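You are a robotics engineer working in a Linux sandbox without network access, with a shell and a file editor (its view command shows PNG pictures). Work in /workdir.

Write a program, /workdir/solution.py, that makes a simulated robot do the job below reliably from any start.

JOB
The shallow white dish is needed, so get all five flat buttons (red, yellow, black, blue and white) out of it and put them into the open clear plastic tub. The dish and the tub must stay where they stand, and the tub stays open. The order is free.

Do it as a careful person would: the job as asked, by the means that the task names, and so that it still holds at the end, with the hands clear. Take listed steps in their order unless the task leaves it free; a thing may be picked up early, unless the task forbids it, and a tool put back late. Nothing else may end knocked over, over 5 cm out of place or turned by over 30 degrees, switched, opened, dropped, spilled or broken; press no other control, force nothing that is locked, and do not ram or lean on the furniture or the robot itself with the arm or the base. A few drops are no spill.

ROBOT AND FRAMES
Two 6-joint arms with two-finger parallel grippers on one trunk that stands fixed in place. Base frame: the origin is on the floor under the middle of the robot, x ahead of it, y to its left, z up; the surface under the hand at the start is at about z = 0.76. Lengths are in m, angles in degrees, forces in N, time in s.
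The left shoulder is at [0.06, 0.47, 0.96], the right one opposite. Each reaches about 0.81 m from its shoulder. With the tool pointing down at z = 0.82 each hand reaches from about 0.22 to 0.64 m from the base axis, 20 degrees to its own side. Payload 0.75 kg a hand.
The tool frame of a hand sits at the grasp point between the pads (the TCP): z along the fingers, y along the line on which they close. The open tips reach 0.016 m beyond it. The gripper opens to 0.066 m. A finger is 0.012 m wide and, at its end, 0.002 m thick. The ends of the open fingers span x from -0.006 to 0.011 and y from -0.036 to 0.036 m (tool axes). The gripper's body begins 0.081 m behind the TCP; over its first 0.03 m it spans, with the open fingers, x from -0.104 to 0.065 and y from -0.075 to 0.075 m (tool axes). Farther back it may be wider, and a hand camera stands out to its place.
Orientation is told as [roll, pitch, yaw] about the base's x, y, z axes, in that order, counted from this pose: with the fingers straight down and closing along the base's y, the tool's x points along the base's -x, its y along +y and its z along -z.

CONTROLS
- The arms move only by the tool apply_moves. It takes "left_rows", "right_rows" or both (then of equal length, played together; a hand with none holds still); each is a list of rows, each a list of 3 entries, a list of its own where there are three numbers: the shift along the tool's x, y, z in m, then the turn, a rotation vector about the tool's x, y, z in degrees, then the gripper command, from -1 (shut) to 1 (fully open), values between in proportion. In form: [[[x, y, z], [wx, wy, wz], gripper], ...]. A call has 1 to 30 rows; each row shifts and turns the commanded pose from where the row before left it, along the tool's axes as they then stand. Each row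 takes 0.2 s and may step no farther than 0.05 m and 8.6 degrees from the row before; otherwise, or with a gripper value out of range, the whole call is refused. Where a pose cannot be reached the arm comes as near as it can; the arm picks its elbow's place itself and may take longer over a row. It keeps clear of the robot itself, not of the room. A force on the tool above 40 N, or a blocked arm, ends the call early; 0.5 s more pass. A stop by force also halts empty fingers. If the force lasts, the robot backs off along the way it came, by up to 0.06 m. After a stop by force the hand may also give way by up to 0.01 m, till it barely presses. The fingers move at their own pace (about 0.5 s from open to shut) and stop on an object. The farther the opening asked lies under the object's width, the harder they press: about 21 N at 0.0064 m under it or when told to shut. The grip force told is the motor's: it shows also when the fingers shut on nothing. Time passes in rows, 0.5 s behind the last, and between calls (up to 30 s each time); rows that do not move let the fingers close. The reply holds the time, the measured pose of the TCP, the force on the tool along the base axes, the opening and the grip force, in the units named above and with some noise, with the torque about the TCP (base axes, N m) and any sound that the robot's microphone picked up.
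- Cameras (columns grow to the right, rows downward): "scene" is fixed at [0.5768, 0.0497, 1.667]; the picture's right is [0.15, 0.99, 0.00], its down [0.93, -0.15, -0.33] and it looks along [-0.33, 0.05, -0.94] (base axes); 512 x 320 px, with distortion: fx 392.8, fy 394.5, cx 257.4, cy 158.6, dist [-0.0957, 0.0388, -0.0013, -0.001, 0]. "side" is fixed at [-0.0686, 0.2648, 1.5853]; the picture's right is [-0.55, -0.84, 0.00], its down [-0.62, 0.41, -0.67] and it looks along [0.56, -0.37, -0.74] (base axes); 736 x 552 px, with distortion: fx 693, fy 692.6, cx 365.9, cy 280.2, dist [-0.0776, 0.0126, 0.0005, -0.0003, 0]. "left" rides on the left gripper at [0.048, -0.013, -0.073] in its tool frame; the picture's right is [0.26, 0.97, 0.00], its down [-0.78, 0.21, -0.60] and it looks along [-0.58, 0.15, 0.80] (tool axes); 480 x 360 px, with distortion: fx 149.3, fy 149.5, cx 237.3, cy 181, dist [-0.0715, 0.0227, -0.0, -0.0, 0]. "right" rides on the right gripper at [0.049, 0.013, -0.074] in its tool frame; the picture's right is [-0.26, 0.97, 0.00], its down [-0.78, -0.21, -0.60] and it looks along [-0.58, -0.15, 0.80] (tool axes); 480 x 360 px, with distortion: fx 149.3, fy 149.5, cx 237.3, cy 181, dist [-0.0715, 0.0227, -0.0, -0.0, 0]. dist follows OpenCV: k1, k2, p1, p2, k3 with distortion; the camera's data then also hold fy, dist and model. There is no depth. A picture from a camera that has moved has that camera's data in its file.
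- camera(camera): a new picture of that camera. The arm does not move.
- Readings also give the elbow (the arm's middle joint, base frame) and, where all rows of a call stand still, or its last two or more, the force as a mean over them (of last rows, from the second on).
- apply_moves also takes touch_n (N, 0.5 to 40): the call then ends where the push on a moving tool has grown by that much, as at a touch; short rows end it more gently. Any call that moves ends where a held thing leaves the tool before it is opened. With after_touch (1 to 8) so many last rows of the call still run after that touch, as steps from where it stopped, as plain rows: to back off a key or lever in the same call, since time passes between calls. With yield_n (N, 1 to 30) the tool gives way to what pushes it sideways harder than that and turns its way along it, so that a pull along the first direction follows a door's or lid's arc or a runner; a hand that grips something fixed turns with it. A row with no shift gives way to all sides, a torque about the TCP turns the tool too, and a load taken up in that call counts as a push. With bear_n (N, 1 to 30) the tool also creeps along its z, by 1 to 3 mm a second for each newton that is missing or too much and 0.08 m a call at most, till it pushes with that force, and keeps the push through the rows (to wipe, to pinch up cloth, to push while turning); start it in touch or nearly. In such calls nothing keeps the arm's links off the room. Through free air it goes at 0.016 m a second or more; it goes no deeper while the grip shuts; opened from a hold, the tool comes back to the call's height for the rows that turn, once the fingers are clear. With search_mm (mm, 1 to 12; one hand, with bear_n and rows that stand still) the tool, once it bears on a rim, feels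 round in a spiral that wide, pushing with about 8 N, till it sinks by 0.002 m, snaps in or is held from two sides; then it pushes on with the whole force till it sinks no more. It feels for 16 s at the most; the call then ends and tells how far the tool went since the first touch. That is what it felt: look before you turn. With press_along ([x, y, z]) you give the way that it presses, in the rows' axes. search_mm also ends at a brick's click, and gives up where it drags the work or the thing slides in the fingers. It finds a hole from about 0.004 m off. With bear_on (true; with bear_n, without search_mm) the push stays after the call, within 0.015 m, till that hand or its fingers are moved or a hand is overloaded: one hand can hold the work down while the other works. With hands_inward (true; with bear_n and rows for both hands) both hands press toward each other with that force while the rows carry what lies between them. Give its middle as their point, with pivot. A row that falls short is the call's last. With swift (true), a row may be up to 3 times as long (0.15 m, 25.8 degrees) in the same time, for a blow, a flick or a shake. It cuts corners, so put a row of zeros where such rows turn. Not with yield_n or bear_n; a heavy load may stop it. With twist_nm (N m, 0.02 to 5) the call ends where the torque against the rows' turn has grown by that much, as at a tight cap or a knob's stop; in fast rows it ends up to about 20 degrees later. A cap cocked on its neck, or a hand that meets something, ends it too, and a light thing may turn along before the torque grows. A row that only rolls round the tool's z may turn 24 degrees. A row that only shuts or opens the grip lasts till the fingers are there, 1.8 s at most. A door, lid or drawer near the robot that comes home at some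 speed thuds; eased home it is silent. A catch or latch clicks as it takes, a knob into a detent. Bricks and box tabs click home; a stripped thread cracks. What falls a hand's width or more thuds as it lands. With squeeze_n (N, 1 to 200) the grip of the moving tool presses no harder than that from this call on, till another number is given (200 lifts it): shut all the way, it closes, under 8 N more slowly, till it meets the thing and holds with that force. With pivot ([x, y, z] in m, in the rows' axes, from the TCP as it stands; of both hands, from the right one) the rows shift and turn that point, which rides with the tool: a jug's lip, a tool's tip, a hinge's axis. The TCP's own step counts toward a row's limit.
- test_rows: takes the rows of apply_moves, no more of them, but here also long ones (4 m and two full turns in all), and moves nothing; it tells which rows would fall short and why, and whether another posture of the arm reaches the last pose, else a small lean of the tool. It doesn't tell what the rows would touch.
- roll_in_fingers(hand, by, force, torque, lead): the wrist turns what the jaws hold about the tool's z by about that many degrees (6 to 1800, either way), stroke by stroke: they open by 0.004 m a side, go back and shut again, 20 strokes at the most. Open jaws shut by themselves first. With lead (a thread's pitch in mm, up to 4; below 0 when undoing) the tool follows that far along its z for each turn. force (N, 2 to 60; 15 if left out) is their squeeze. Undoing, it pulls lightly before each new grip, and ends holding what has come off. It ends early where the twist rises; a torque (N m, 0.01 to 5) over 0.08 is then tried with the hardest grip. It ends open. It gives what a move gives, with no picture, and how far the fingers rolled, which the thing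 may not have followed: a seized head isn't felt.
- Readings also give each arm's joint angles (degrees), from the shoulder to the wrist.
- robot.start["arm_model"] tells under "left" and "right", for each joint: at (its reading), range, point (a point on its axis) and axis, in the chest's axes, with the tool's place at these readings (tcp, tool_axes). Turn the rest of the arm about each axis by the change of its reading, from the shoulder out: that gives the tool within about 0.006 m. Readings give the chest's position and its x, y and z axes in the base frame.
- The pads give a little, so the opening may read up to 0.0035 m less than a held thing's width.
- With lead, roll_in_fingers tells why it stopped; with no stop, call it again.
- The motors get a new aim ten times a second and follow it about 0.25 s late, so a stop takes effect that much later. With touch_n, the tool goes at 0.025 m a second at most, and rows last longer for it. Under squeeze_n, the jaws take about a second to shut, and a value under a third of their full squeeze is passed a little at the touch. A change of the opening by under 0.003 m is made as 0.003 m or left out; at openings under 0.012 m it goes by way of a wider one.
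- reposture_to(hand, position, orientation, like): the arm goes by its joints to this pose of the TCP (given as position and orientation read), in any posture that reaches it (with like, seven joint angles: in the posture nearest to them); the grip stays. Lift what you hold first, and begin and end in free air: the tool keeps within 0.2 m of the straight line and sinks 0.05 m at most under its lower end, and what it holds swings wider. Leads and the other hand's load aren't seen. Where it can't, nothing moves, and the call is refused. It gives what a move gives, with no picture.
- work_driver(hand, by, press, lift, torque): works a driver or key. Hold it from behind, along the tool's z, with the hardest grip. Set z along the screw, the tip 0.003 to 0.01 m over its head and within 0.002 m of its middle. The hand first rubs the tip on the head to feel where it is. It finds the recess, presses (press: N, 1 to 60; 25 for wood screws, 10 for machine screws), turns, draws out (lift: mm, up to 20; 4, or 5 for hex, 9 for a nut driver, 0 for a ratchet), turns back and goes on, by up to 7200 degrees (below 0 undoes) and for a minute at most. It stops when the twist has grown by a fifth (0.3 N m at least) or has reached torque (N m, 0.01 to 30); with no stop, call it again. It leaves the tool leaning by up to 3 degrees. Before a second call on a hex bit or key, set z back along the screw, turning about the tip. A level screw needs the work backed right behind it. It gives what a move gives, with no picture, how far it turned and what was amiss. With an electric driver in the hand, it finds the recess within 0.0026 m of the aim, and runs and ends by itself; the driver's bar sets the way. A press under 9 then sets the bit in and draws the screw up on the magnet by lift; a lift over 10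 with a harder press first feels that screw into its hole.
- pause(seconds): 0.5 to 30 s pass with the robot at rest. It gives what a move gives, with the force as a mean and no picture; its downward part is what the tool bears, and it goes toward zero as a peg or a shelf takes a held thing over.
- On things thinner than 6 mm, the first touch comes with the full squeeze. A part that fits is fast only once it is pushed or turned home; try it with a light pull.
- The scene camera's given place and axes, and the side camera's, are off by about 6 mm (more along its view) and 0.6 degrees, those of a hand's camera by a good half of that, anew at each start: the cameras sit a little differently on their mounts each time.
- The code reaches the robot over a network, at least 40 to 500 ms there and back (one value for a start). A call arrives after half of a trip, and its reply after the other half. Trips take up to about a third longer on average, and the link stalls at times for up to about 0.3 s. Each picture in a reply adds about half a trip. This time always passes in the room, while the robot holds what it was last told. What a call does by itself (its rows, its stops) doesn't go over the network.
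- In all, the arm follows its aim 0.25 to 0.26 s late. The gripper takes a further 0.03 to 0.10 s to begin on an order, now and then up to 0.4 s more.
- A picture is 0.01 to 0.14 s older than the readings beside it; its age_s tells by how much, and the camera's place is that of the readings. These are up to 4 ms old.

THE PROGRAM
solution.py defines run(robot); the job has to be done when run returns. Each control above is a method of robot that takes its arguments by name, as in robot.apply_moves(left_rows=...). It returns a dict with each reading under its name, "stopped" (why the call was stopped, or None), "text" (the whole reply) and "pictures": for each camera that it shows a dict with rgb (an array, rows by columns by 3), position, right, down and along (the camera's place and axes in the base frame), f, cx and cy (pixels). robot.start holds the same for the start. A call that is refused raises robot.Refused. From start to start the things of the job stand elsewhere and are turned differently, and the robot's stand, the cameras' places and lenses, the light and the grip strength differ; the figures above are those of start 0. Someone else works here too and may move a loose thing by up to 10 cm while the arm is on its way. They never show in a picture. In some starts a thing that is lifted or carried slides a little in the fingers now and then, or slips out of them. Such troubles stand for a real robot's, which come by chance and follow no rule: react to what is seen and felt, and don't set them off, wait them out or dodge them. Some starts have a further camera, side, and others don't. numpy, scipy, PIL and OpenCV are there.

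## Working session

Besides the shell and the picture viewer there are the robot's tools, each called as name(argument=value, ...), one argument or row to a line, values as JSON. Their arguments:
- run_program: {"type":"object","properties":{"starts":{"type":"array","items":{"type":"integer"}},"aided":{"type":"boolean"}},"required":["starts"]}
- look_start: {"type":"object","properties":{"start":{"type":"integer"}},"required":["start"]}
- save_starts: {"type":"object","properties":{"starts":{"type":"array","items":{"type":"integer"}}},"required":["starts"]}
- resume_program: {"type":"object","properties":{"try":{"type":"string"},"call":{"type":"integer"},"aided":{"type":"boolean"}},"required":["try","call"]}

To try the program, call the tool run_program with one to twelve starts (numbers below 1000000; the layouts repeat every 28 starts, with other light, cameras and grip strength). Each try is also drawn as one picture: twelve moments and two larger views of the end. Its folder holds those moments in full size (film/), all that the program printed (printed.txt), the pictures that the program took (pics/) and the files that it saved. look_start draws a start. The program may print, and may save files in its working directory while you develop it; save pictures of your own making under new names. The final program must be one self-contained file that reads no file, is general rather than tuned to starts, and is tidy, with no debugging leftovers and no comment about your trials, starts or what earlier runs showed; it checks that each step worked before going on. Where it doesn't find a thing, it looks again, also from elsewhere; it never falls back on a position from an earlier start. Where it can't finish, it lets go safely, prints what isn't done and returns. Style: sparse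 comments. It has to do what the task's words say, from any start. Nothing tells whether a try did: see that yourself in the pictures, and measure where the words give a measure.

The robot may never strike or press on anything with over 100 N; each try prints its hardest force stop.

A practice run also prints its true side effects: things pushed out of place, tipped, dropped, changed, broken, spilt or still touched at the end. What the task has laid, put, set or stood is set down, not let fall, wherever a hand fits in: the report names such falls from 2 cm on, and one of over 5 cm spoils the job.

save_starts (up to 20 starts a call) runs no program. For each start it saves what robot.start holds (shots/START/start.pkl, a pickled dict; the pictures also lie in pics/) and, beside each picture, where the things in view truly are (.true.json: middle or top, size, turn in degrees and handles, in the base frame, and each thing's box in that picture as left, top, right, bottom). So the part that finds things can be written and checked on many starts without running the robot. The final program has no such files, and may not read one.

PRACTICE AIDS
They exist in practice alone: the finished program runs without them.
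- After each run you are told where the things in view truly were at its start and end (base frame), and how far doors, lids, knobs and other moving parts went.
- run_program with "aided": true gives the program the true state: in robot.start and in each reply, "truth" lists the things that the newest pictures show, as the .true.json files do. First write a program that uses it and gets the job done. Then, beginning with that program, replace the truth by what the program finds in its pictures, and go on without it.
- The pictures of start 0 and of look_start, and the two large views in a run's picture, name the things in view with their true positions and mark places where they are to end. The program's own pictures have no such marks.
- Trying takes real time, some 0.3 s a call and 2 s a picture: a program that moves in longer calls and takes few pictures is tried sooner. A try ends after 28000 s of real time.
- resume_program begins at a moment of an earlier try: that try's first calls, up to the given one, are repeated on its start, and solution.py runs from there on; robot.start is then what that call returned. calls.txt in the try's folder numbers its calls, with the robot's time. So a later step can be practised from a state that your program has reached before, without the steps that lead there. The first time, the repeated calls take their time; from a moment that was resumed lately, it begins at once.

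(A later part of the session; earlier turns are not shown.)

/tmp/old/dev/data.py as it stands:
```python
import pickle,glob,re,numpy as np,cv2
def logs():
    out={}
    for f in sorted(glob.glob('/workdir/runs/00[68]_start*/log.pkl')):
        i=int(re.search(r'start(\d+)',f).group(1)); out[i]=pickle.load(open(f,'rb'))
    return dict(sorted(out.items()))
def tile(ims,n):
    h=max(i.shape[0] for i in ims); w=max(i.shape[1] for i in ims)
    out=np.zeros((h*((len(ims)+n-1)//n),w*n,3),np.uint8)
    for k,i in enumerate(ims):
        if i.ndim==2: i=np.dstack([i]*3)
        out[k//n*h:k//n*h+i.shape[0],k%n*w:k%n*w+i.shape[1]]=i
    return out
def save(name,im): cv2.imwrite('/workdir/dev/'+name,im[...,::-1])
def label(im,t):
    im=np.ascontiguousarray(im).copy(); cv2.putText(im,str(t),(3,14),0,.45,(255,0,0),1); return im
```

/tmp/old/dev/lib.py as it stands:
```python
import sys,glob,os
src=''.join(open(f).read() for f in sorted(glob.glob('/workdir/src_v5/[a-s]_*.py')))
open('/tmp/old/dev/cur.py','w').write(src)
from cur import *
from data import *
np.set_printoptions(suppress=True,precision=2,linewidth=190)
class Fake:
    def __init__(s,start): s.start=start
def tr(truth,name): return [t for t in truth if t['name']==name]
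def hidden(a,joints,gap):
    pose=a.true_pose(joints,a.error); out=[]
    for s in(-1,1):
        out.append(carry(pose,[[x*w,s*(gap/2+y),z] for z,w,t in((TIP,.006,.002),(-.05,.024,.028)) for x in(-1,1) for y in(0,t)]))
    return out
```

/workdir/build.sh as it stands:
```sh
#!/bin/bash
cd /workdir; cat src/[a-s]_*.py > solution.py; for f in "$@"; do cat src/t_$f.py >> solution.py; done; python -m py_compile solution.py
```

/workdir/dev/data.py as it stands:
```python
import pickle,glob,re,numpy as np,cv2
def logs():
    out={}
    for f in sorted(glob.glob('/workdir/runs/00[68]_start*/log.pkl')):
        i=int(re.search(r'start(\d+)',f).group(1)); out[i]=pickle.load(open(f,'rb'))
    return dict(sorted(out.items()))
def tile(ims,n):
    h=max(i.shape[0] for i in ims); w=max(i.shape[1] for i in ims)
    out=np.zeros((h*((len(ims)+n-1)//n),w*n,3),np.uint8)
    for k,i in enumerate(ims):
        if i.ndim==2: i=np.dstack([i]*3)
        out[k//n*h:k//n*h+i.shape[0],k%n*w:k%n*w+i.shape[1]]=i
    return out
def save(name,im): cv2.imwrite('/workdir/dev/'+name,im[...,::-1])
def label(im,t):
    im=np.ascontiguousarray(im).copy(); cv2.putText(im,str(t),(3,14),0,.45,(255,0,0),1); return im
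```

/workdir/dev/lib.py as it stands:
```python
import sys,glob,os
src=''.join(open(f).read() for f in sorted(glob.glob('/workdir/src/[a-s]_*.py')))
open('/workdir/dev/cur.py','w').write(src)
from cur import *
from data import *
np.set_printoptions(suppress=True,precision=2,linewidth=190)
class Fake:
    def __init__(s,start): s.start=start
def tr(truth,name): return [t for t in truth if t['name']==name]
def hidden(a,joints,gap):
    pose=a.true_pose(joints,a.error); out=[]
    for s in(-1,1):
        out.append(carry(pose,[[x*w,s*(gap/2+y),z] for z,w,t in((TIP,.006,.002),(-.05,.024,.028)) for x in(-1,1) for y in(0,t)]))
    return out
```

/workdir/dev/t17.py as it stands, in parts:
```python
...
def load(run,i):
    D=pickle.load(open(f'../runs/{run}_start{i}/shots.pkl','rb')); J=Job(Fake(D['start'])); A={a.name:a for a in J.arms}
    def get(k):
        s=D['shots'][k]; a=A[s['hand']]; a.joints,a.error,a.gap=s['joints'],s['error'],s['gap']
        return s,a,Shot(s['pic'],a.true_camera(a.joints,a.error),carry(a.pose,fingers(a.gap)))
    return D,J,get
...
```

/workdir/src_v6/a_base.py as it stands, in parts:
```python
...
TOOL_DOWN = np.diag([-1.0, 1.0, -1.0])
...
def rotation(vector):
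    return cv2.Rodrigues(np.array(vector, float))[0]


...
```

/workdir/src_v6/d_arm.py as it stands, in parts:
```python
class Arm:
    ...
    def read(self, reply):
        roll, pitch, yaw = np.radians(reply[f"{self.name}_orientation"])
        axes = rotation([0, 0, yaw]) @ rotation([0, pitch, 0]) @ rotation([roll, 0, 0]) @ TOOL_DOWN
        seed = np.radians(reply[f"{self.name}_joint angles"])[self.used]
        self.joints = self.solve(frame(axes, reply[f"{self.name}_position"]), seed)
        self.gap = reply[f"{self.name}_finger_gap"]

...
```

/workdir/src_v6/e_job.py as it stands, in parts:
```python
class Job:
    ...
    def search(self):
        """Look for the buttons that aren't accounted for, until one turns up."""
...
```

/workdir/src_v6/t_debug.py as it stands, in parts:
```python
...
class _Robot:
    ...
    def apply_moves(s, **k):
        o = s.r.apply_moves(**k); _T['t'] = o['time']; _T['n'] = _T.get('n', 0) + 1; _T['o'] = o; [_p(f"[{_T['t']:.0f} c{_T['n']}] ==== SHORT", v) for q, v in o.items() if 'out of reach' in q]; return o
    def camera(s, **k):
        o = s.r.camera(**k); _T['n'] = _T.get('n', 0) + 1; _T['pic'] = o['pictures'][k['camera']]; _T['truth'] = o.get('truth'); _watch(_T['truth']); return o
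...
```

View /workdir/runs/032_start205/film.png

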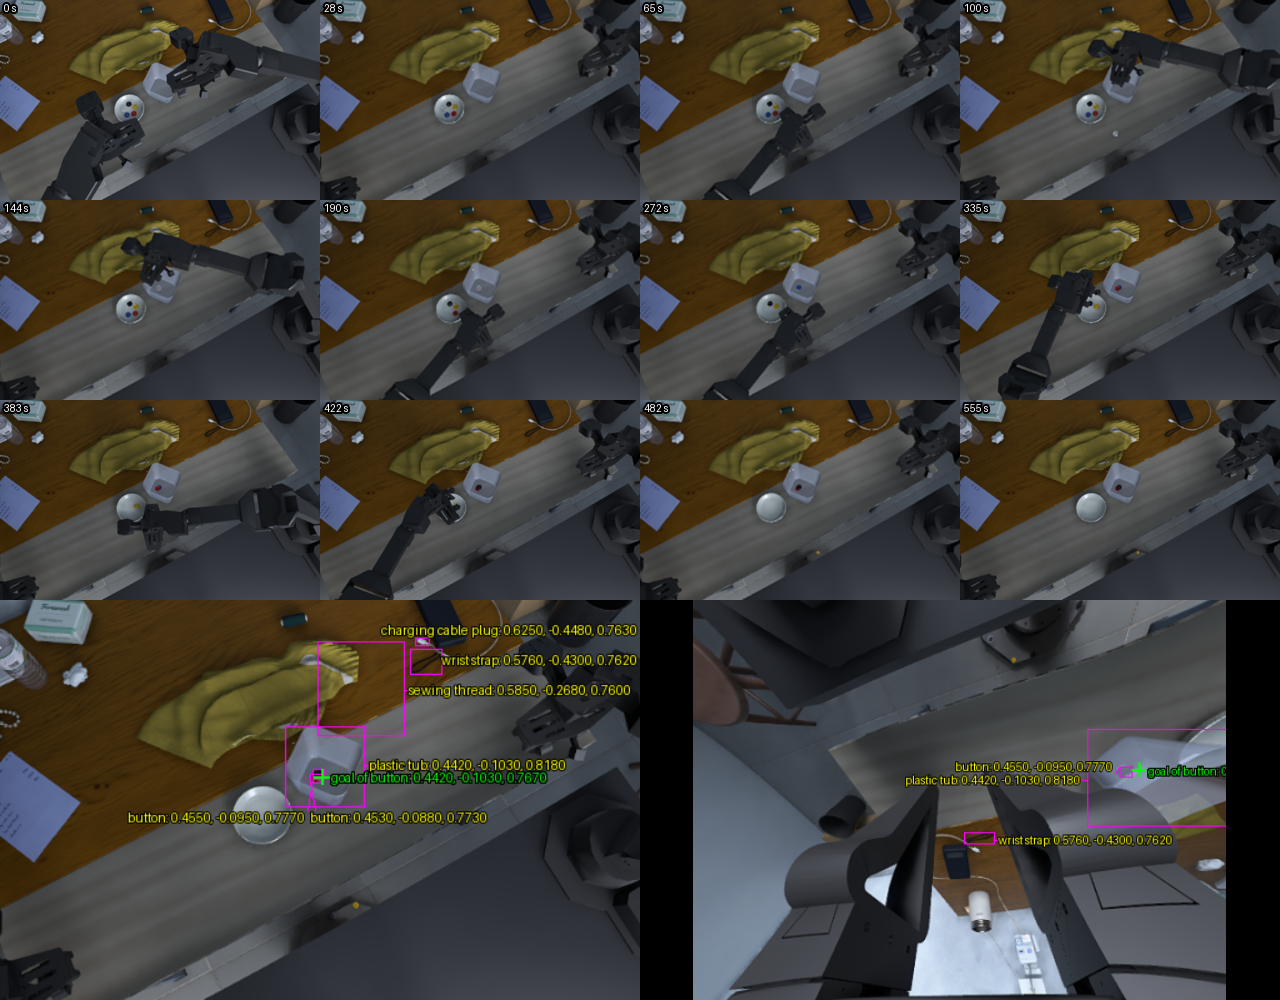

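```bash
cd /workdir; ls runs/032_start205 runs/032_start205/pics | head -120 | tr '\n' ' '; cat dev/t31.py; cd dev; python t31.py 032
```

```text
runs/032_start205: calls.txt film film.png pics printed.txt solution.py  runs/032_start205/pics: 000_left.json 000_left.png 000_right.json 000_right.png 000_scene.json 000_scene.png 000_side.json 000_side.png 004_scene.json 004_scene.png 005_scene.json 005_scene.png 008_left.json 008_left.png 010_left.json 010_left.png 013_left.json 013_left.png 015_left.json 015_left.png 018_scene.json 018_scene.png 020_left.json 020_left.png 023_left.json 023_left.png 024_scene.json 024_scene.png 026_left.json 026_left.png 059_left.json 059_left.png 062_scene.json 062_scene.png 065_right.json 065_right.png 067_right.json 067_right.png 070_right.json 070_right.png 072_right.json 072_right.png 075_right.json 075_right.png 077_scene.json 077_scene.png 079_right.json 079_right.png 082_right.json 082_right.png 083_scene.json 083_scene.png 086_right.json 086_right.png 087_scene.json 087_scene.png 089_right.json 089_right.png 109_right.json 109_right.png 114_right.json 114_right.png 116_scene.json 116_scene.png 118_left.json 118_left.png 121_left.json 121_left.png 122_scene.json 122_scene.png 124_left.json 124_left.png 146_left.json 146_left.png 148_scene.json 148_scene.png 150_right.json 150_right.png 152_right.json 152_right.png 153_scene.json 153_scene.png 155_right.json 155_right.png 169_right.json 169_right.png 174_right.json 174_right.png 176_scene.json 176_scene.png 178_left.json 178_left.png 180_left.json 180_left.png 181_scene.json 181_scene.png 183_left.json 183_left.png 210_left.json 210_left.png 213_scene.json 213_scene.png 215_right.json 215_right.png 217_right.json 217_right.png 218_scene.json 218_scene.png 220_right.json 220_right.png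 229_right.json from lib import *
import json
from PIL import Image
run=sys.argv[1]
for d in sorted(glob.glob(f'../runs/{run}_start*')):
    first=None; msg=''; last=None; tub0=None; prev=set()
    for f in sorted(glob.glob(d+'/pics/*_scene.png'))[1:]:
        p=json.load(open(f[:-3]+'json')); p['rgb']=np.array(Image.open(f).convert('RGB'))
        s=Shot(p,camera_pose(p)); dish=find_dish(s,*((first.xy,0.12) if first else WORKSPACE))
        if not dish or s.shows(dish)<1 or dish.score<0.85: continue
        first=first or dish; last=dish
        tub=(tub0 and confirm_tub(s,tub0)) or find_tub(s,*WORKSPACE,dish)
        if not tub: continue
        if tub0 and norm(tub.xy-tub0.xy)>0.01: msg+=f" [{os.path.basename(f)[:3]} tub moved {norm(tub.xy-tub0.xy)*1000:.0f}]"
        tub0=tub
        B=[b for b in find_buttons(s,np.array([.38,0.]),(.17,.3),dish) if dish.distance(b.xy)>0 and tub.distance(b.xy)>0.0 and b.score>0.8]
        now={b.colour for b in B}
        msg+=''.join(f" {os.path.basename(f)[:3]}:{b.colour}({b.xy[0]*1000:.0f},{b.xy[1]*1000:.0f})" for b in B if b.colour not in prev); prev=now
    print(d[-3:],f"dish drift {norm(last.xy-first.xy)*1000:.0f}",msg,flush=True)
203 dish drift 5 
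204 dish drift 14 
205 dish drift 9  062:black(452,-33) 062:white(293,-1) 148:blue(295,-3) 176:black(452,-29) 213:red(297,-3) 268:black(295,-7)
206 dish drift 4  214:yellow(297,-2) 269:black(297,-0) 322:white(294,-0)
207 dish drift 10 
208 dish drift 4 
209 dish drift 12 
210 dish drift 9  077:black(306,52) 160:yellow(305,46) 217:white(303,47) 275:blue(303,52) 333:red(306,51)
211 dish drift 5 
212 dish drift 4  059:blue(254,35) [077 tub moved 86]
213 dish drift 6  060:red(289,22) 146:yellow(285,20) 203:blue(285,24) 259:black(284,21) 318:white(287,22)
214 dish drift 8 
```

```bash
cd /workdir/runs/032_start205; sed -n '288,325p' calls.txt | tr '\n' ';'; echo; ls pics/*.png | sed -n '/29[0-9]_\|3[0-3][0-9]_/p' | tr '\n' ' '; python - <<'E'
import json,glob
for f in sorted(glob.glob('pics/*_left.json')):
    if int(f[5:8])>285:
        p=json.load(open(f)); print(f,[round(v,3) for v in p['position']],[round(v,2) for v in p['along']])
E
ls film
```

```text
288 460.0 s apply_moves;289 460.2 s camera;290 460.5 s camera;291 464.1 s apply_moves;292 467.0 s apply_moves;293 467.3 s camera;294 467.7 s camera;295 470.2 s apply_moves;296 470.3 s camera;297 470.7 s camera;298 472.8 s apply_moves;299 472.9 s camera;300 473.3 s camera;301 475.8 s apply_moves;302 475.9 s camera;303 476.3 s camera;304 478.4 s apply_moves;305 478.5 s camera;306 478.9 s camera;307 481.8 s apply_moves;308 485.1 s apply_moves;309 485.3 s camera;310 485.7 s camera;311 487.7 s apply_moves;312 487.9 s camera;313 488.3 s camera;314 490.8 s apply_moves;315 491.0 s camera;316 491.3 s camera;317 493.4 s apply_moves;318 493.6 s camera;319 493.9 s camera;320 496.4 s apply_moves;321 496.6 s camera;322 496.9 s camera;323 499.0 s apply_moves;324 499.2 s camera;325 499.5 s camera;
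pics/292_right.png pics/294_scene.png pics/296_left.png pics/298_left.png pics/299_scene.png pics/301_left.png pics/303_left.png pics/319_scene.png pics/320_scene.png pics/321_side.png pics/323_left.png pics/324_left.png pics/327_right.png pics/328_right.png pics/330_right.png pics/331_right.png pics/333_right.png pics/334_right.png pics/336_right.png pics/337_right.png pics/339_right.png pics/296_left.json [0.442, 0.009, 1.017] [-0.16, 0.16, -0.97]
pics/298_left.json [0.443, 0.01, 0.914] [-0.17, 0.16, -0.97]
pics/301_left.json [0.445, 0.011, 0.884] [-0.17, 0.16, -0.97]
pics/303_left.json [0.446, 0.012, 0.88] [-0.17, 0.16, -0.97]
pics/323_left.json [0.383, 0.065, 1.001] [0.55, -0.39, -0.74]
pics/324_left.json [0.383, 0.065, 1.001] [0.55, -0.39, -0.74]
pics/344_left.json [0.288, 0.034, 1.007] [0.44, -0.43, -0.79]
pics/345_left.json [0.288, 0.034, 1.007] [0.44, -0.43, -0.79]
pics/347_left.json [0.414, 0.043, 0.985] [0.65, -0.52, -0.56]
pics/348_left.json [0.414, 0.043, 0.985] [0.65, -0.52, -0.56]
pics/350_left.json [0.285, 0.188, 0.994] [0.48, -0.35, -0.8]
pics/351_left.json [0.285, 0.188, 0.994] [0.48, -0.35, -0.8]
pics/353_left.json [0.417, 0.169, 1.003] [0.55, -0.25, -0.8]
pics/354_left.json [0.417, 0.169, 1.003] [0.55, -0.25, -0.8]
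pics/356_left.json [0.284, 0.315, 1.001] [0.58, -0.19, -0.79]
pics/357_left.json [0.284, 0.315, 1.001] [0.58, -0.19, -0.79]
pics/359_left.json [0.419, 0.311, 0.997] [0.59, -0.08, -0.81]
pics/360_left.json [0.419, 0.311, 0.997] [0.59, -0.08, -0.81]
pics/362_left.json [0.446, 0.087, 1.003] [-0.19, -0.6, -0.78]
pics/363_left.json [0.446, 0.086, 1.003] [-0.19, -0.6, -0.78]
pics/383_left.json [0.349, 0.04, 1.003] [-0.33, -0.48, -0.81]
pics/384_left.json [0.349, 0.04, 1.003] [-0.33, -0.48, -0.81]
pics/387_left.json [0.474, 0.06, 0.996] [-0.09, -0.74, -0.67]
pics/388_left.json [0.474, 0.06, 0.996] [-0.09, -0.74, -0.67]
pics/390_left.json [0.347, 0.2, 0.993] [-0.26, -0.54, -0.8]
pics/391_left.json [0.347, 0.201, 0.993] [-0.26, -0.54, -0.8]
pics/393_left.json [0.478, 0.202, 1.004] [-0.13, -0.59, -0.8]
pics/394_left.json [0.478, 0.202, 1.004] [-0.13, -0.59, -0.8]
pics/396_left.json [0.343, 0.348, 1.003] [-0.08, -0.6, -0.8]
pics/397_left.json [0.343, 0.348, 1.003] [-0.08, -0.6, -0.8]
pics/399_left.json [0.466, 0.353, 0.994] [0.0, -0.6, -0.8]
pics/400_left.json [0.466, 0.353, 0.994] [0.0, -0.6, -0.8]
00_0s.png
01_28s.png
02_65s.png
03_100s.png
04_144s.png
05_190s.png
06_272s.png
07_335s.png
08_383s.png
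09_422s.png
10_482s.png
11_555s.png
```

```bash
cd /workdir/runs/032_start205; sed -n '258,288p' calls.txt | tr '\n' ';'; cd ../../dev; python - <<'E'
from lib import *
from PIL import Image
d='../runs/032_start205/pics/'
ims=[label(np.array(Image.open(d+n+'.png').convert('RGB')),n) for n in ('296_left','298_left','301_left','303_left','319_scene','323_left')]
save('v.png',tile(ims,3))
E
```

```text
258 408.0 s apply_moves;259 408.1 s camera;260 411.5 s apply_moves;261 411.6 s camera;262 417.5 s apply_moves;263 417.7 s camera;264 420.1 s apply_moves;265 420.3 s camera;266 421.8 s camera;267 423.4 s apply_moves;268 423.6 s camera;269 426.0 s apply_moves;270 426.2 s camera;271 428.8 s apply_moves;272 429.9 s apply_moves;273 431.0 s apply_moves;274 432.3 s apply_moves;275 433.2 s apply_moves;276 434.1 s apply_moves;277 435.0 s apply_moves;278 435.9 s apply_moves;279 436.8 s apply_moves;280 438.2 s apply_moves;281 439.9 s apply_moves;282 448.1 s apply_moves;283 449.6 s apply_moves;284 453.7 s apply_moves;285 453.9 s camera;286 455.1 s camera;287 455.5 s camera;288 460.0 s apply_moves;
```

View /workdir/dev/v.png

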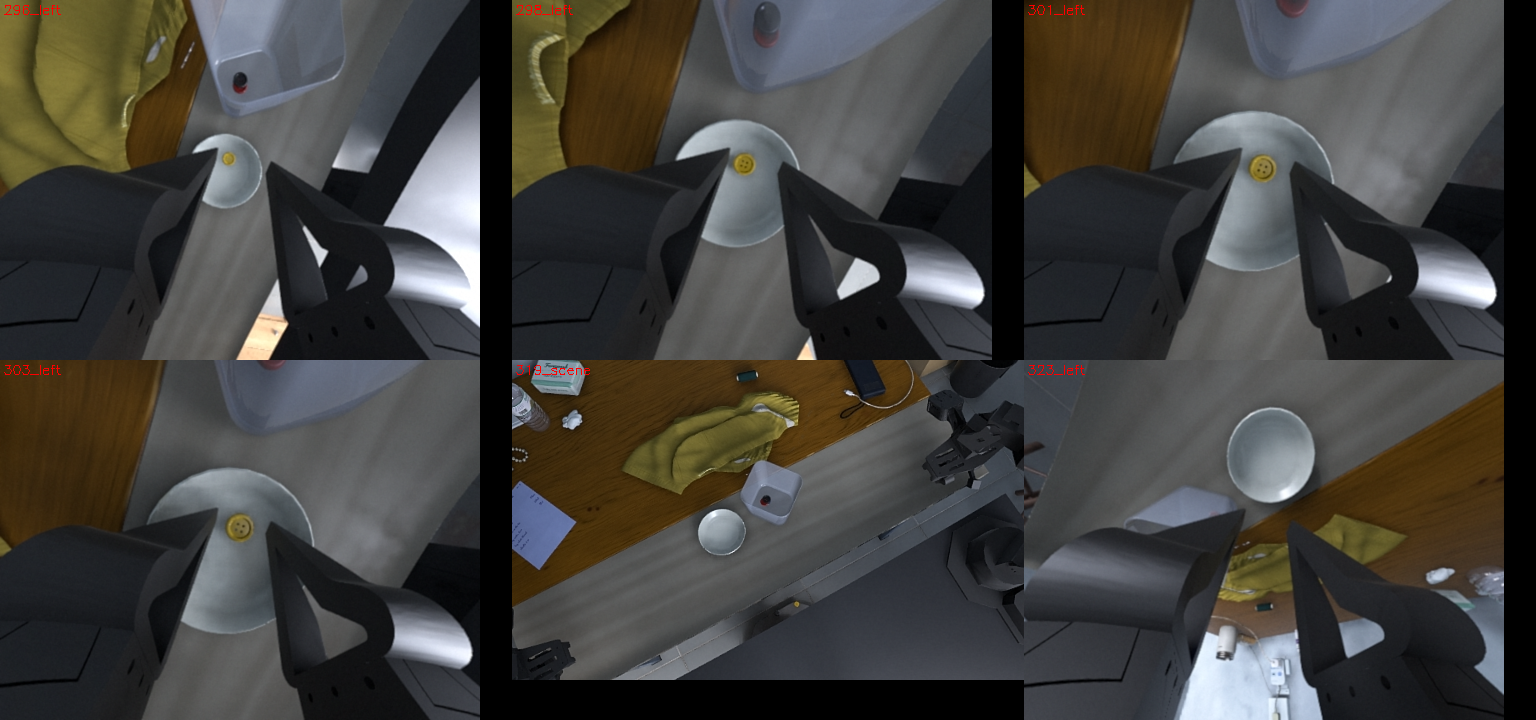

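```bash
cd /workdir; python - <<'E'
import glob,re
for d in sorted(glob.glob('runs/02[468]_start*')):
    L=open(d+'/log.txt').read().split('\n'); out=[]
    for i,l in enumerate(L):
        if 'pick ====' in l and '-> True' in l:
            j=i+1; zs=[]
            while j<len(L) and not re.search(r'(deliver|set_down) ====',L[j]):
                m=re.search(r'move . to \[[-\d.]+, [-\d.]+, ([\d.]+)\]',L[j])
                if m: zs.append(float(m.group(1)))
                j+=1
            if j<len(L) and 'set_down' in L[j] and zs: out.append(int(max(zs)))
    if out: print(d[5:],int(d.split('start')[1])%28,out)
E
```

```text
024_start113 1 [825, 825, 825, 825, 825]
024_start115 3 [825]
024_start121 9 [825, 825, 825, 825, 825]
024_start126 14 [927, 825, 825, 825, 825]
024_start131 19 [825, 825, 825, 825, 825]
024_start135 23 [825, 825, 825, 825, 825]
024_start139 27 [825, 825, 825, 825]
024_start86 2 [825, 825, 825, 825, 825]
026_start146 6 [825, 825, 825, 825, 825]
026_start156 16 [825, 825, 825, 825]
026_start158 18 [825, 825]
026_start162 22 [825, 825, 825, 825, 825]
026_start165 25 [825, 825, 825, 825, 825]
026_start170 2 [825, 825, 825, 825, 825]
026_start174 6 [825, 825, 825, 825, 825]
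026_start177 9 [927, 825, 825, 825, 825]
028_start169 1 [825, 825, 825, 825, 825]
028_start178 10 [825, 825, 825, 825]
028_start182 14 [825, 927, 927, 825, 825]
028_start184 16 [825]
028_start185 17 [825, 825, 825, 825, 825]
028_start187 19 [825, 825, 825, 825, 825]
028_start190 22 [825]
028_start191 23 [825, 825, 825, 825, 825]
028_start193 25 [825, 825, 825, 825, 825]
028_start195 27 [825, 825, 825, 825]
028_start198 2 [825, 825, 825, 825, 825]
028_start202 6 [825, 825, 825, 825, 825]
```

```bash
cd /workdir; cat > solution.py <<'E'
def run(robot):
    s = robot.start
    print(s["left_position"], s["left_orientation"], s["left_finger_gap"], s["left_grasp_force"])
    r = robot.camera(camera="left")
    print([(t["name"], t["centre"], t.get("tilt")) for t in r["truth"] if t["name"] == "button"])
E
```

```text
(no output)
```

resume_program(
  try="032_start205",
  call=282,
  aided=true,
)

```text
start 205: the program ran to its end; ended at 448 s after 1 calls; force stops 0; side effects: button is still touched; picture: runs/033_start205/film.png
truly, at the start (base frame, m): button middle [0.43, 0.027, 0.766], turned -90.0 degrees; plastic tub middle [0.442, -0.102, 0.818], turned -52.0 degrees; button middle [0.408, 0.043, 0.766], turned -90.0 degrees; button middle [0.452, 0.043, 0.766], turned -90.0 degrees; button middle [0.416, 0.069, 0.766], turned -90.0 degrees; button middle [0.444, 0.069, 0.766], turned -90.0 degrees; button dish middle [0.43, 0.05, 0.772], turned -90.0 degrees; threaded needle middle [0.54, -0.103, 0.76], turned -9.0 degrees; sewing thread middle [0.585, -0.268, 0.76]
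truly, at the end (base frame, m): button middle [0.302, -0.006, 0.813], turned 89.0 degrees; plastic tub middle [0.441, -0.103, 0.818], turned -52.0 degrees; button middle [0.452, -0.088, 0.773], turned 175.0 degrees; button middle [0.455, -0.095, 0.777], turned 116.0 degrees; button middle [0.454, -0.095, 0.769], turned 29.0 degrees; button middle [0.454, -0.094, 0.766], turned -144.0 degrees; button dish middle [0.432, 0.041, 0.772], turned -89.0 degrees; threaded needle middle [0.54, -0.103, 0.76], turned -9.0 degrees; pair of shorts middle [0.667, -0.046, 0.766], its own corners [[0.589, 0.087, 0.761], [0.575, 0.091, 0.761], [0.605, -0.271, 0.762], [0.555, -0.148, 0.762]], 56% lying open; wrist strap middle [0.576, -0.43, 0.762]; sewing thread middle [0.585, -0.268, 0.76]; charging cable plug middle [0.625, -0.448, 0.763], turned -54.0 degrees
[0.3007, -0.0003, 0.8236] [1.0, -0.3, -82.0] 0.0192 33.1
[('button', [0.302, -0.006, 0.813], 26), ('button', [0.452, -0.088, 0.773], 0), ('button', [0.455, -0.095, 0.777], 0), ('button', [0.454, -0.095, 0.769], 0), ('button', [0.454, -0.094, 0.766], 0)]
```

```bash
cd /workdir; cp dev/final_b.py solution.py; ls runs/033_start205/pics | tail -4
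```

```text
326_left.json
326_left.png
```

View /workdir/runs/033_start205/pics/326_left.png

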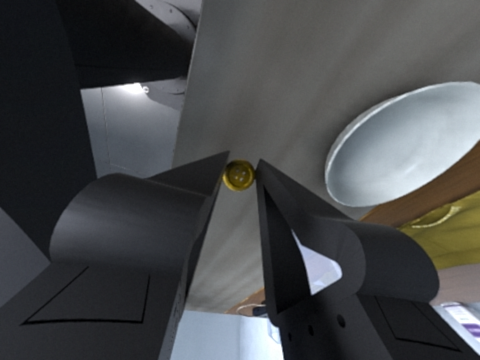

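```bash
cd /workdir; python - <<'E'
import glob,re,collections
rows=[]
for d in sorted(glob.glob('runs/0[123]*_start*')):
    try: L=open(d+'/log.txt').read().split('\n')
    except: continue
    if int(d[5:8])<18: continue
    lean=None
    for i,l in enumerate(L):
        m=re.search(r'touch_down ==== True lean (\d+)',l)
        if m: lean=int(m.group(1))
        m=re.search(r'\] grip (.) gap ([\d.]+) at \[.*?\] ([\d.]+)',l)
        if m and 14<float(m.group(2))<23 and float(m.group(3))>10:
            gaps=[float(m.group(2))]; slip=''; j=i+1
            while j<len(L) and ' grip ' not in L[j]:
                g=re.search(r'move %s to \[[-\d.]+, [-\d.]+, ([\d.]+)\].* gap ([\d.]+) F'%m.group(1),L[j])
                if g:
                    gaps.append(float(g.group(2)))
                    if float(g.group(2))<10: slip=f"SLIP z{g.group(1)} "+(re.search(r'row \d+',L[j]) or [''])[0]; break
                j+=1
            rows.append((d[5:],lean,float(m.group(3)),gaps,slip))
print(len(rows),'grasps')
for lo,hi in ((0,4),(5,14),(15,24),(25,40)):
    R=[r for r in rows if lo<=r[1]<=hi]; print('lean',lo,hi,len(R),'slips',sum(bool(r[4]) for r in R),'narrow',sum(min(g for g in r[3] if g>10)<19.9 for r in R))
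for r in rows:
    if r[4] or min(r[3])<19.9: print(r)
E
```

```text
445 grasps
lean 0 4 375 slips 1 narrow 0
lean 5 14 38 slips 3 narrow 0
lean 15 24 10 slips 0 narrow 0
lean 25 40 22 slips 3 narrow 0
('024_start115', 10, 28.1, [20.4, 20.4, 0.0], 'SLIP z927.0 row 6')
('026_start162', 5, 21.2, [20.7, 20.7, 0.0], 'SLIP z927.0 row 28')
('028_start182', 0, 30.6, [20.3, 20.3, 0.0], 'SLIP z927.0 row 8')
('028_start182', 30, 31.1, [20.3, 20.3, 0.0], 'SLIP z927.0 row 14')
('028_start182', 5, 31.7, [20.3, 20.3, 0.0], 'SLIP z927.0 row 10')
('030_start7', 30, 20.3, [20.5, 20.5, 0.0], 'SLIP z927.0 row 5')
('031_start19', 30, 21.1, [20.5, 20.5, 0.0], 'SLIP z927.0 row 28')
```

```bash
cd /workdir; for f in runs/*/log.txt; do n=$(grep -c 'left the tool' $f); s=${f%/log.txt}; echo "${s##*start} ${s:5:3} $n"; done | sort -n | awk '{a[$1]=a[$1]" "$2":"$3; t[$1]+=$3} END{for(k in a) if(t[k]>0) print k, a[k]; print length(a), "starts"}' | sort -n; grep -l 'left the tool' runs/*/printed.txt; python - <<'E'
import glob,re
for d in sorted(glob.glob('/workdir/runs/0*_start*')):
    try: L=open(d+'/log.txt').read().split('\n')
    except: continue
    last=''
    for i,l in enumerate(L):
        if 'touch_down' in l: last=l[l.find('===='):][:70]
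        if 'left the tool' in l: print(d[14:],last,'|',re.sub(r'err.*gap','gap',l)[:75],re.search(r'row \d+',l)[0])
E
```

```text
0  011:3 013:0 014:0 030:0 031:0
1  009:0 010:1
7  011:1 030:1 031:0
9  011:1 013:4 014:0
13  014:2 015:1 030:0
16  015:2 019:0
19  014:0 031:1
76 starts
115  024:1
162  026:1 027:0
182  028:3 029:0
runs/028_start182/printed.txt
runs/030_start7/printed.txt
runs/031_start19/printed.txt
runs/032_start205/printed.txt
runs/032_start212/printed.txt
010_start1  | [330 c178] move r to [377.5, -109.7, 810.0] yaw 41 lean 0 gap 0.0 F [3.3, 5 row 9
011_start0 ] | [351 c196] move r to [307.1, 142.1, 825.0] yaw 60 lean 20 gap 0.0 F [7.2, 2 row 3
011_start0 ] | [640 c357] move r to [314.5, 50.8, 825.0] yaw -37 lean 20 gap 0.0 F [-2.5,  row 2
011_start0 ] | [780 c433] move r to [325.9, 33.6, 825.0] yaw -8 lean 30 gap 0.0 F [-0.3, - row 3
011_start7 ] | [257 c133] move l to [307.6, -34.7, 810.0] yaw -36 lean 0 gap 0.0 F [-3.7,  row 9
011_start9 ] | [286 c151] move l to [296.0, 0.0, 780.0] yaw -83 lean 0 gap 0.0 F [-1.7, 2. row 4
013_start9 ==== True lean 5 gap 27 at [1.2, -2.5, 1.6] F [-6.2, 6.4, -0.6] | [187 c111] move l to [296.0, 0.0, 825.0] yaw -83 lean 0 gap 0.0 F [-5.1, 8. row 5
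013_start9 ==== True lean 15 gap 30 at [-0.2, -0.8, 0.4] F [-9.9, 10.0, 0.0] | [308 c182] move l to [296.0, 0.0, 825.0] yaw -83 lean 0 gap 0.0 F [-2.3, 5. row 9
013_start9 ==== True lean 10 gap 36 at [-0.6, 1.4, -1.7] F [1.3, -0.7, 0.1] | [401 c235] move l to [296.0, 0.0, 825.0] yaw -83 lean 0 gap 0.0 F [-3.5, 6. row 21
013_start9 ==== True lean 0 gap 36 at [-1.1, 2.2, -0.2] F [2.6, -5.1, 3.8] | [863 c500] move l to [298.0, -22.0, 825.0] yaw -75 lean 0 gap 0.0 F [-1.4,  row 5
014_start13 ==== True lean 0 gap 28 at [0.4, 1.2, -2.3] F [-3.6, 0.8, 8.6] | [43 c31] move l to [400.9, 168.0, 825.0] yaw -52 lean 0 gap 0.0 F [6.7, -6. row 6
014_start13 ==== True lean 0 gap 28 at [-2.9, 2.2, -3.9] F [-1.3, 3.0, 6.9] | [79 c56] move l to [280.0, 400.0, 1000.0] yaw 0 lean 0 gap 0.0 F [-3.8, 5.6 row 6
015_start13 ==== True lean 0 gap 28 at [-0.6, 0.1, -2.1] F [-10.7, 9.2, 7.0] | [49 c34] move l to [290.8, -98.2, 927.0] yaw -72 lean 18 gap 0.0 F [6.2, -1 row 12
015_start16 ==== True lean 20 gap 25 at [0.0, 0.7, 1.3] F [-1.7, 2.2, 8.3] | [182 c103] move l to [265.6, 41.7, 825.0] yaw -52 lean 20 gap 0.0 F [2.9, - row 3
015_start16 ==== True lean 10 gap 24 at [-0.2, -0.0, -0.0] F [0.8, 0.9, 5.4] | [408 c233] move l to [380.7, -32.6, 802.7] yaw 2 lean 1 gap 0.0 F [14.6, -2 row 11
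024_start115 ==== True lean 10 gap 24 at [-0.6, -3.0, -0.1] F [-3.5, -4.2, 6.1] | [181 c115] move r to [316.9, -165.3, 927.0] yaw 75 lean 0 gap 0.0 F [3.7, 4 row 6
026_start162 ==== True lean 5 gap 24 at [0.6, -1.7, 0.1] F [-1.1, -4.4, 7.6] | [266 c136] move r to [370.4, -139.9, 927.0] yaw -30 lean 0 gap 0.0 F [-2.9, row 28
028_start182 ==== True lean 0 gap 35 at [0.1, -1.7, -3.1] F [2.4, 6.1, 9.5] | [146 c84] move r to [423.8, -59.3, 927.0] yaw 75 lean 0 gap 0.0 F [3.1, 2.5 row 8
028_start182 ==== True lean 30 gap 24 at [-0.2, -0.8, -0.2] F [0.7, 1.7, 5.3] | [258 c142] move r to [423.9, -59.3, 927.0] yaw 75 lean 0 gap 0.0 F [4.9, 4. row 14
028_start182 ==== True lean 5 gap 24 at [0.9, -0.7, -0.5] F [-11.0, -19.7, 4.6] | [371 c208] move r to [423.8, -59.3, 927.0] yaw 75 lean 0 gap 0.0 F [-0.5, - row 10
030_start7 ==== True lean 30 gap 25 at [-1.4, -0.6, 2.5] F [-18.7, 20.8, 2.9] | [211 c133] move l to [324.0, -48.3, 927.0] yaw -38 lean 7 gap 0.0 F [-7.6,  row 5
031_start19 ==== True lean 30 gap 25 at [3.0, 1.7, -0.0] F [1.6, 6.0, 3.4] | [230 c138] move r to [450.8, -95.5, 927.0] yaw 124 lean 0 gap 0.0 F [1.7, 1 row 28
```

```bash
cd /workdir; cat > src/t_top.py <<'E'


SQUEEZE = None
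def run(robot):
    s = robot.start
    r, p, y = np.radians(s["left_orientation"])
    R = rotation([0, 0, y]) @ rotation([0, p, 0]) @ rotation([r, 0, 0]) @ TOOL_DOWN
    def show(tag, o, truth=False):
        t = ""
        if truth:
            c = robot.camera(camera="left")
            t = [(b["centre"], b.get("tilt")) for b in c["truth"] if b["name"] == "button" and b["centre"][1] > -0.04]
        print(tag, round(o["time"], 1), o["left_position"], o["left_finger_gap"], o["left_grasp_force"], (o["stopped"] or "")[:50], t)
    print(s["left_orientation"]); show("start", s, True)
    k = {"squeeze_n": SQUEEZE} if SQUEEZE else {}
    Z = [0, 0, 0]
    show("grip", robot.apply_moves(left_rows=[[Z, Z, -1]] * 3, **k), True)
    up = R.T @ [0, 0, 1]
    show("lift", robot.apply_moves(left_rows=[[(up * d).tolist(), Z, -1] for d in (0.004, 0.004, 0.02, 0.02, 0)]), True)
    for i in range(8):
        sg = (-1) ** i
        show("wave", robot.apply_moves(left_rows=[[(R.T @ [-0.02 * sg, 0.01 * sg, 0]).tolist(), Z, -1]] * 6), i % 2 == 1)
E
./build.sh top
```

```text
(no output)
```

resume_program(
  try="032_start205",
  call=279,
  aided=true,
)

```text
start 205: the program ran to its end; ended at 458 s after 17 calls; force stops 0; side effects: none; picture: runs/034_start205/film.png
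truly, at the start (base frame, m): button middle [0.43, 0.027, 0.766], turned -90.0 degrees; plastic tub middle [0.442, -0.102, 0.818], turned -52.0 degrees; button middle [0.408, 0.043, 0.766], turned -90.0 degrees; button middle [0.452, 0.043, 0.766], turned -90.0 degrees; button middle [0.416, 0.069, 0.766], turned -90.0 degrees; button middle [0.444, 0.069, 0.766], turned -90.0 degrees; button dish middle [0.43, 0.05, 0.772], turned -90.0 degrees; threaded needle middle [0.54, -0.103, 0.76], turned -9.0 degrees; sewing thread middle [0.585, -0.268, 0.76]
truly, at the end (base frame, m): button middle [0.373, 0.1, 0.762], turned -40.0 degrees; plastic tub middle [0.441, -0.103, 0.818], turned -52.0 degrees; button middle [0.452, -0.088, 0.773], turned 175.0 degrees; button middle [0.455, -0.095, 0.777], turned 116.0 degrees; button middle [0.454, -0.095, 0.769], turned 29.0 degrees; button middle [0.454, -0.094, 0.766], turned -144.0 degrees; button dish middle [0.432, 0.041, 0.772], turned -89.0 degrees; threaded needle middle [0.54, -0.103, 0.76], turned -9.0 degrees; pair of shorts middle [0.667, -0.046, 0.766], its own corners [[0.589, 0.087, 0.761], [0.575, 0.091, 0.761], [0.605, -0.271, 0.762], [0.555, -0.148, 0.762]], 56% lying open; sewing thread middle [0.585, -0.268, 0.76]; wrist strap middle [0.576, -0.43, 0.762]; charging cable plug middle [0.625, -0.448, 0.763], turned -54.0 degrees
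[-0.8, 26.3, 97.2]
start 436.8 [0.4329, 0.022, 0.7787] 0.0245 0.4  [([0.432, 0.02, 0.766], 0)]
grip 438.5 [0.4333, 0.0212, 0.7788] 0.0196 32.4  [([0.433, 0.02, 0.766], 2)]
lift 440.5 [0.428, 0.0275, 0.7998] 0.0192 32.7  [([0.428, 0.027, 0.787], 2)]
wave 442.7 [0.3134, 0.0845, 0.8141] 0.0192 33.5  
wave 444.6 [0.4307, 0.0254, 0.8206] 0.0192 33.4  [([0.431, 0.024, 0.808], 3)]
wave 446.7 [0.314, 0.0844, 0.8136] 0.0192 32.6  
wave 449.0 [0.4084, 0.0334, 0.8229] 0.0 23.5 stopped in row 6 (left hand): the held thing left  [([0.373, 0.1, 0.762], 0)]
wave 451.1 [0.2903, 0.0911, 0.8173] 0.0 23.1  
wave 453.2 [0.407, 0.0339, 0.8293] 0.0 22.8  [([0.373, 0.1, 0.762], 0)]
wave 455.4 [0.2894, 0.094, 0.8185] 0.0 22.9  
wave 457.3 [0.4064, 0.0353, 0.8292] 0.0 23.4  [([0.373, 0.1, 0.762], 0)]
```

```bash
cd /workdir; sed -i 's/^SQUEEZE = None/SQUEEZE = 8/' src/t_top.py; ./build.sh top
```

```text
(no output)
```

resume_program(
  try="032_start205",
  call=279,
  aided=true,
)

```text
start 205: the program ran to its end; ended at 458 s after 17 calls; force stops 0; side effects: button is still touched; picture: runs/035_start205/film.png
truly, at the start (base frame, m): button middle [0.43, 0.027, 0.766], turned -90.0 degrees; plastic tub middle [0.442, -0.102, 0.818], turned -52.0 degrees; button middle [0.408, 0.043, 0.766], turned -90.0 degrees; button middle [0.452, 0.043, 0.766], turned -90.0 degrees; button middle [0.416, 0.069, 0.766], turned -90.0 degrees; button middle [0.444, 0.069, 0.766], turned -90.0 degrees; button dish middle [0.43, 0.05, 0.772], turned -90.0 degrees; threaded needle middle [0.54, -0.103, 0.76], turned -9.0 degrees; sewing thread middle [0.585, -0.268, 0.76]
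truly, at the end (base frame, m): button middle [0.431, 0.023, 0.811], turned -89.0 degrees; plastic tub middle [0.441, -0.103, 0.818], turned -52.0 degrees; button middle [0.452, -0.088, 0.773], turned 175.0 degrees; button middle [0.455, -0.095, 0.777], turned 116.0 degrees; button dish middle [0.43, 0.043, 0.772], turned -90.0 degrees; threaded needle middle [0.54, -0.103, 0.76], turned -9.0 degrees; pair of shorts middle [0.667, -0.046, 0.766], its own corners [[0.589, 0.087, 0.761], [0.575, 0.091, 0.761], [0.605, -0.271, 0.762], [0.555, -0.148, 0.762]], 56% lying open; sewing thread middle [0.585, -0.268, 0.76]; wrist strap middle [0.576, -0.43, 0.762]; charging cable plug middle [0.625, -0.448, 0.763], turned -54.0 degrees; thread spool middle [0.802, -0.218, 0.772], turned -16.0 degrees
[-0.8, 26.3, 97.2]
start 436.8 [0.4329, 0.022, 0.7787] 0.0245 0.4  [([0.432, 0.02, 0.766], 0)]
grip 439.2 [0.4336, 0.0206, 0.7788] 0.0206 8.9  [([0.434, 0.019, 0.766], 0)]
lift 441.2 [0.4283, 0.0277, 0.8009] 0.0206 8.6  [([0.428, 0.026, 0.788], 2)]
wave 443.4 [0.3132, 0.0845, 0.814] 0.0206 9.2  
wave 445.3 [0.4308, 0.0259, 0.8205] 0.0206 8.8  [([0.432, 0.024, 0.807], 0)]
wave 447.4 [0.3137, 0.0836, 0.8134] 0.0206 9.4  
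wave 449.3 [0.4296, 0.0244, 0.8232] 0.0206 9.3  [([0.431, 0.022, 0.81], 0)]
wave 451.5 [0.3133, 0.082, 0.8121] 0.0206 9.2  
wave 453.4 [0.4304, 0.0238, 0.8241] 0.0206 8.6  [([0.431, 0.022, 0.811], 0)]
wave 455.5 [0.3134, 0.0844, 0.8132] 0.0206 8.7  
wave 457.4 [0.4296, 0.0256, 0.8241] 0.0206 8.9  [([0.431, 0.023, 0.811], 0)]
```

```bash
cd /workdir; for r in 028_start182 024_start115 026_start162 031_start19; do grep -E 'touch_down ==== True|left the tool' runs/$r/log.txt | grep -B1 'left the tool' | grep touch_down | cut -c1-60 | sed "s/^/$r /"; done
cat > src/t_top.py <<'E'


SQUEEZE = None
def run(robot):
    s = robot.start
    h = min(("left", "right"), key=lambda n: s[n + "_position"][2])
    r, p, y = np.radians(s[h + "_orientation"])
    R = rotation([0, 0, y]) @ rotation([0, p, 0]) @ rotation([r, 0, 0]) @ TOOL_DOWN
    out = []
    def go(rows, **k):
        o = robot.apply_moves(**{h + "_rows": rows}, **k)
        out.append(f"{o['time'] - s['time']:.0f}s:{o[h + '_finger_gap'] * 1000:.1f}")
        return o
    Z = [0, 0, 0]
    o = go([[Z, Z, -1]] * 3, **({"squeeze_n": SQUEEZE} if SQUEEZE else {}))
    up, home = R.T @ [0, 0, 1], R.T @ [-0.6, 0.8 * (1 if h == "left" else -1), 0]
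    go([[[0, 0, -d], Z, -1] for d in (0.004, 0.004, 0.02, 0.02, 0)])
    go([[(up * 0.03 + home * 0.005).tolist(), Z, -1]] * 4)
    for i in range(8):
        go([[(home * 0.012 * (-1) ** i).tolist(), Z, -1]] * 6)
    print(h, SQUEEZE, o[h + "_grasp_force"], *out)
E
./build.sh top
```

```text
028_start182 [139 c81] touch_down ==== True lean 0 gap 35 at [0.1, -1.7, 
028_start182 [249 c139] touch_down ==== True lean 30 gap 24 at [-0.2, -0.
028_start182 [364 c205] touch_down ==== True lean 5 gap 24 at [0.9, -0.7,
024_start115 [175 c112] touch_down ==== True lean 10 gap 24 at [-0.6, -3.
026_start162 [255 c133] touch_down ==== True lean 5 gap 24 at [0.6, -1.7,
031_start19 [219 c135] touch_down ==== True lean 30 gap 25 at [3.0, 1.7,
```

resume_program(
  try="028_start182",
  call=81,
)

```text
start 182: the program ran to its end; ended at 161 s after 11 calls; force stops 0; side effects: none; picture: runs/036_start182/film.png
truly, at the start (base frame, m): button middle [0.43, 0.127, 0.766], turned -90.0 degrees; plastic tub middle [0.416, -0.081, 0.818], turned 164.0 degrees; button middle [0.408, 0.143, 0.766], turned -90.0 degrees; button middle [0.452, 0.143, 0.766], turned -90.0 degrees; button middle [0.416, 0.169, 0.766], turned -90.0 degrees; button middle [0.444, 0.169, 0.766], turned -90.0 degrees; button dish middle [0.43, 0.15, 0.772], turned -90.0 degrees; threaded needle middle [0.541, -0.003, 0.76], turned -9.0 degrees; sewing thread middle [0.585, -0.168, 0.76]
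truly, at the end (base frame, m): button middle [0.432, 0.124, 0.766], turned -90.0 degrees; plastic tub middle [0.416, -0.081, 0.818], turned 164.0 degrees; button middle [0.41, 0.14, 0.766], turned -91.0 degrees; button middle [0.454, 0.14, 0.766], turned -90.0 degrees; button middle [0.264, -0.035, 0.762], turned 52.0 degrees; button middle [0.446, 0.166, 0.766], turned -90.0 degrees; button dish middle [0.433, 0.146, 0.772], turned -90.0 degrees; threaded needle middle [0.541, -0.003, 0.76], turned -9.0 degrees; sewing thread middle [0.585, -0.168, 0.76]; pair of shorts middle [0.667, 0.054, 0.766], its own corners [[0.589, 0.187, 0.761], [0.575, 0.191, 0.761], [0.605, -0.171, 0.762], [0.555, -0.048, 0.762]], 56% lying open
right None 30.6 2s:20.3 4s:20.3 5s:20.3 8s:0.0 10s:0.0 12s:0.0 14s:0.0 16s:0.0 18s:0.0 20s:0.0 22s:0.0
```

resume_program(
  try="028_start182",
  call=205,
)

```text
start 182: the program ran to its end; ended at 386 s after 11 calls; force stops 0; side effects: none; picture: runs/037_start182/film.png
truly, at the start (base frame, m): button middle [0.43, 0.127, 0.766], turned -90.0 degrees; plastic tub middle [0.416, -0.081, 0.818], turned 164.0 degrees; button middle [0.408, 0.143, 0.766], turned -90.0 degrees; button middle [0.452, 0.143, 0.766], turned -90.0 degrees; button middle [0.416, 0.169, 0.766], turned -90.0 degrees; button middle [0.444, 0.169, 0.766], turned -90.0 degrees; button dish middle [0.43, 0.15, 0.772], turned -90.0 degrees; threaded needle middle [0.541, -0.003, 0.76], turned -9.0 degrees; sewing thread middle [0.585, -0.168, 0.76]
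truly, at the end (base frame, m): button middle [0.438, 0.119, 0.766], turned -91.0 degrees; plastic tub middle [0.416, -0.081, 0.818], turned 164.0 degrees; button middle [0.347, -0.016, 0.762], turned 60.0 degrees; button middle [0.454, 0.14, 0.766], turned -90.0 degrees; button middle [0.271, -0.408, 0.762], turned -50.0 degrees; button middle [0.446, 0.165, 0.766], turned -90.0 degrees; button dish middle [0.433, 0.145, 0.772], turned -90.0 degrees; threaded needle middle [0.541, -0.003, 0.76], turned -9.0 degrees; sewing thread middle [0.585, -0.168, 0.76]; pair of shorts middle [0.667, 0.054, 0.766], its own corners [[0.589, 0.187, 0.761], [0.575, 0.191, 0.761], [0.605, -0.171, 0.762], [0.555, -0.048, 0.762]], 56% lying open
right None 23.8 2s:0.0 3s:0.0 5s:0.0 7s:0.0 9s:0.0 11s:0.0 13s:0.0 15s:0.0 17s:0.0 19s:0.0 21s:0.0
```

resume_program(
  try="024_start115",
  call=112,
)

```text
start 115: the program ran to its end; ended at 194 s after 11 calls; force stops 0; side effects: button is still touched; picture: runs/038_start115/film.png
truly, at the start (base frame, m): button middle [0.38, -0.023, 0.766], turned -90.0 degrees; plastic tub middle [0.318, -0.183, 0.818], turned -14.0 degrees; button middle [0.358, -0.007, 0.766], turned -90.0 degrees; button middle [0.402, -0.007, 0.766], turned -90.0 degrees; button middle [0.366, 0.019, 0.766], turned -90.0 degrees; button middle [0.394, 0.019, 0.766], turned -90.0 degrees; button dish middle [0.38, 0.0, 0.772], turned -90.0 degrees; threaded needle middle [0.49, -0.153, 0.76], turned -9.0 degrees; sewing thread middle [0.535, -0.318, 0.76]; pair of shorts middle [0.617, -0.096, 0.766], its own corners [[0.539, 0.037, 0.761], [0.525, 0.041, 0.761], [0.555, -0.321, 0.762], [0.505, -0.198, 0.762]], 56% lying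 open
truly, at the end (base frame, m): button middle [0.32, -0.171, 0.769], turned -78.0 degrees; plastic tub middle [0.318, -0.182, 0.818], turned -14.0 degrees; button middle [0.322, -0.168, 0.766], turned -126.0 degrees; button middle [0.321, -0.171, 0.773], turned -156.0 degrees; button middle [0.362, 0.018, 0.766], turned -93.0 degrees; button middle [0.371, -0.005, 0.929], turned -95.0 degrees; button dish middle [0.376, -0.002, 0.772], turned -91.0 degrees; threaded needle middle [0.49, -0.153, 0.76], turned -9.0 degrees; pair of shorts middle [0.617, -0.096, 0.766], its own corners [[0.539, 0.037, 0.761], [0.525, 0.041, 0.761], [0.555, -0.321, 0.762], [0.505, -0.198, 0.762]], 56% lying open; sewing thread middle [0.535, -0.318, 0.76]; handwritten list middle [0.644, 0.427, 0.76], its own corners [[0.517, 0.441, 0.76], [0.588, 0.312, 0.76], [0.772, 0.412, 0.76], [0.701, 0.542, 0.76]], 100% lying open
right None 28.1 1s:20.4 3s:20.4 4s:20.4 6s:20.4 8s:20.4 10s:20.4 12s:20.4 14s:20.4 16s:20.4 17s:20.4 19s:20.4
```

resume_program(
  try="031_start19",
  call=135,
)

```text
start 19: the program ran to its end; ended at 241 s after 11 calls; force stops 0; side effects: button is still touched; picture: runs/039_start19/film.png
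truly, at the start (base frame, m): button middle [0.48, 0.177, 0.766], turned -90.0 degrees; plastic tub middle [0.454, -0.102, 0.818], turned -57.0 degrees; button middle [0.458, 0.193, 0.766], turned -90.0 degrees; button middle [0.502, 0.193, 0.766], turned -90.0 degrees; button middle [0.466, 0.219, 0.766], turned -90.0 degrees; button middle [0.494, 0.219, 0.766], turned -90.0 degrees; button dish middle [0.48, 0.2, 0.772], turned -90.0 degrees
truly, at the end (base frame, m): button middle [0.485, 0.17, 0.766], turned -90.0 degrees; plastic tub middle [0.457, -0.106, 0.818], turned -55.0 degrees; button middle [0.39, -0.062, 0.924], turned -136.0 degrees; button middle [0.507, 0.185, 0.766], turned -90.0 degrees; button middle [0.464, -0.101, 0.766], turned -96.0 degrees; button middle [0.499, 0.211, 0.766], turned -90.0 degrees; threaded needle middle [0.591, 0.047, 0.76], turned -9.0 degrees; sewing thread middle [0.635, -0.118, 0.76]; button dish middle [0.485, 0.192, 0.772], turned -90.0 degrees; wrist strap middle [0.626, -0.28, 0.762]; pair of shorts middle [0.717, 0.104, 0.766], its own corners [[0.639, 0.237, 0.761], [0.625, 0.241, 0.761], [0.655, -0.121, 0.762], [0.605, 0.003, 0.762]], 56% lying open; charging cable plug middle [0.675, -0.298, 0.763], turned -54.0 degrees
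right None 21.3 2s:20.5 3s:20.5 5s:20.5 7s:20.5 9s:20.5 11s:20.5 13s:20.5 15s:20.5 17s:20.5 19s:20.5 21s:20.5
```

```bash
cd /workdir; sed -i 's/^SQUEEZE = None/SQUEEZE = 8/' src/t_top.py; ./build.sh top
```

```text
(no output)
```

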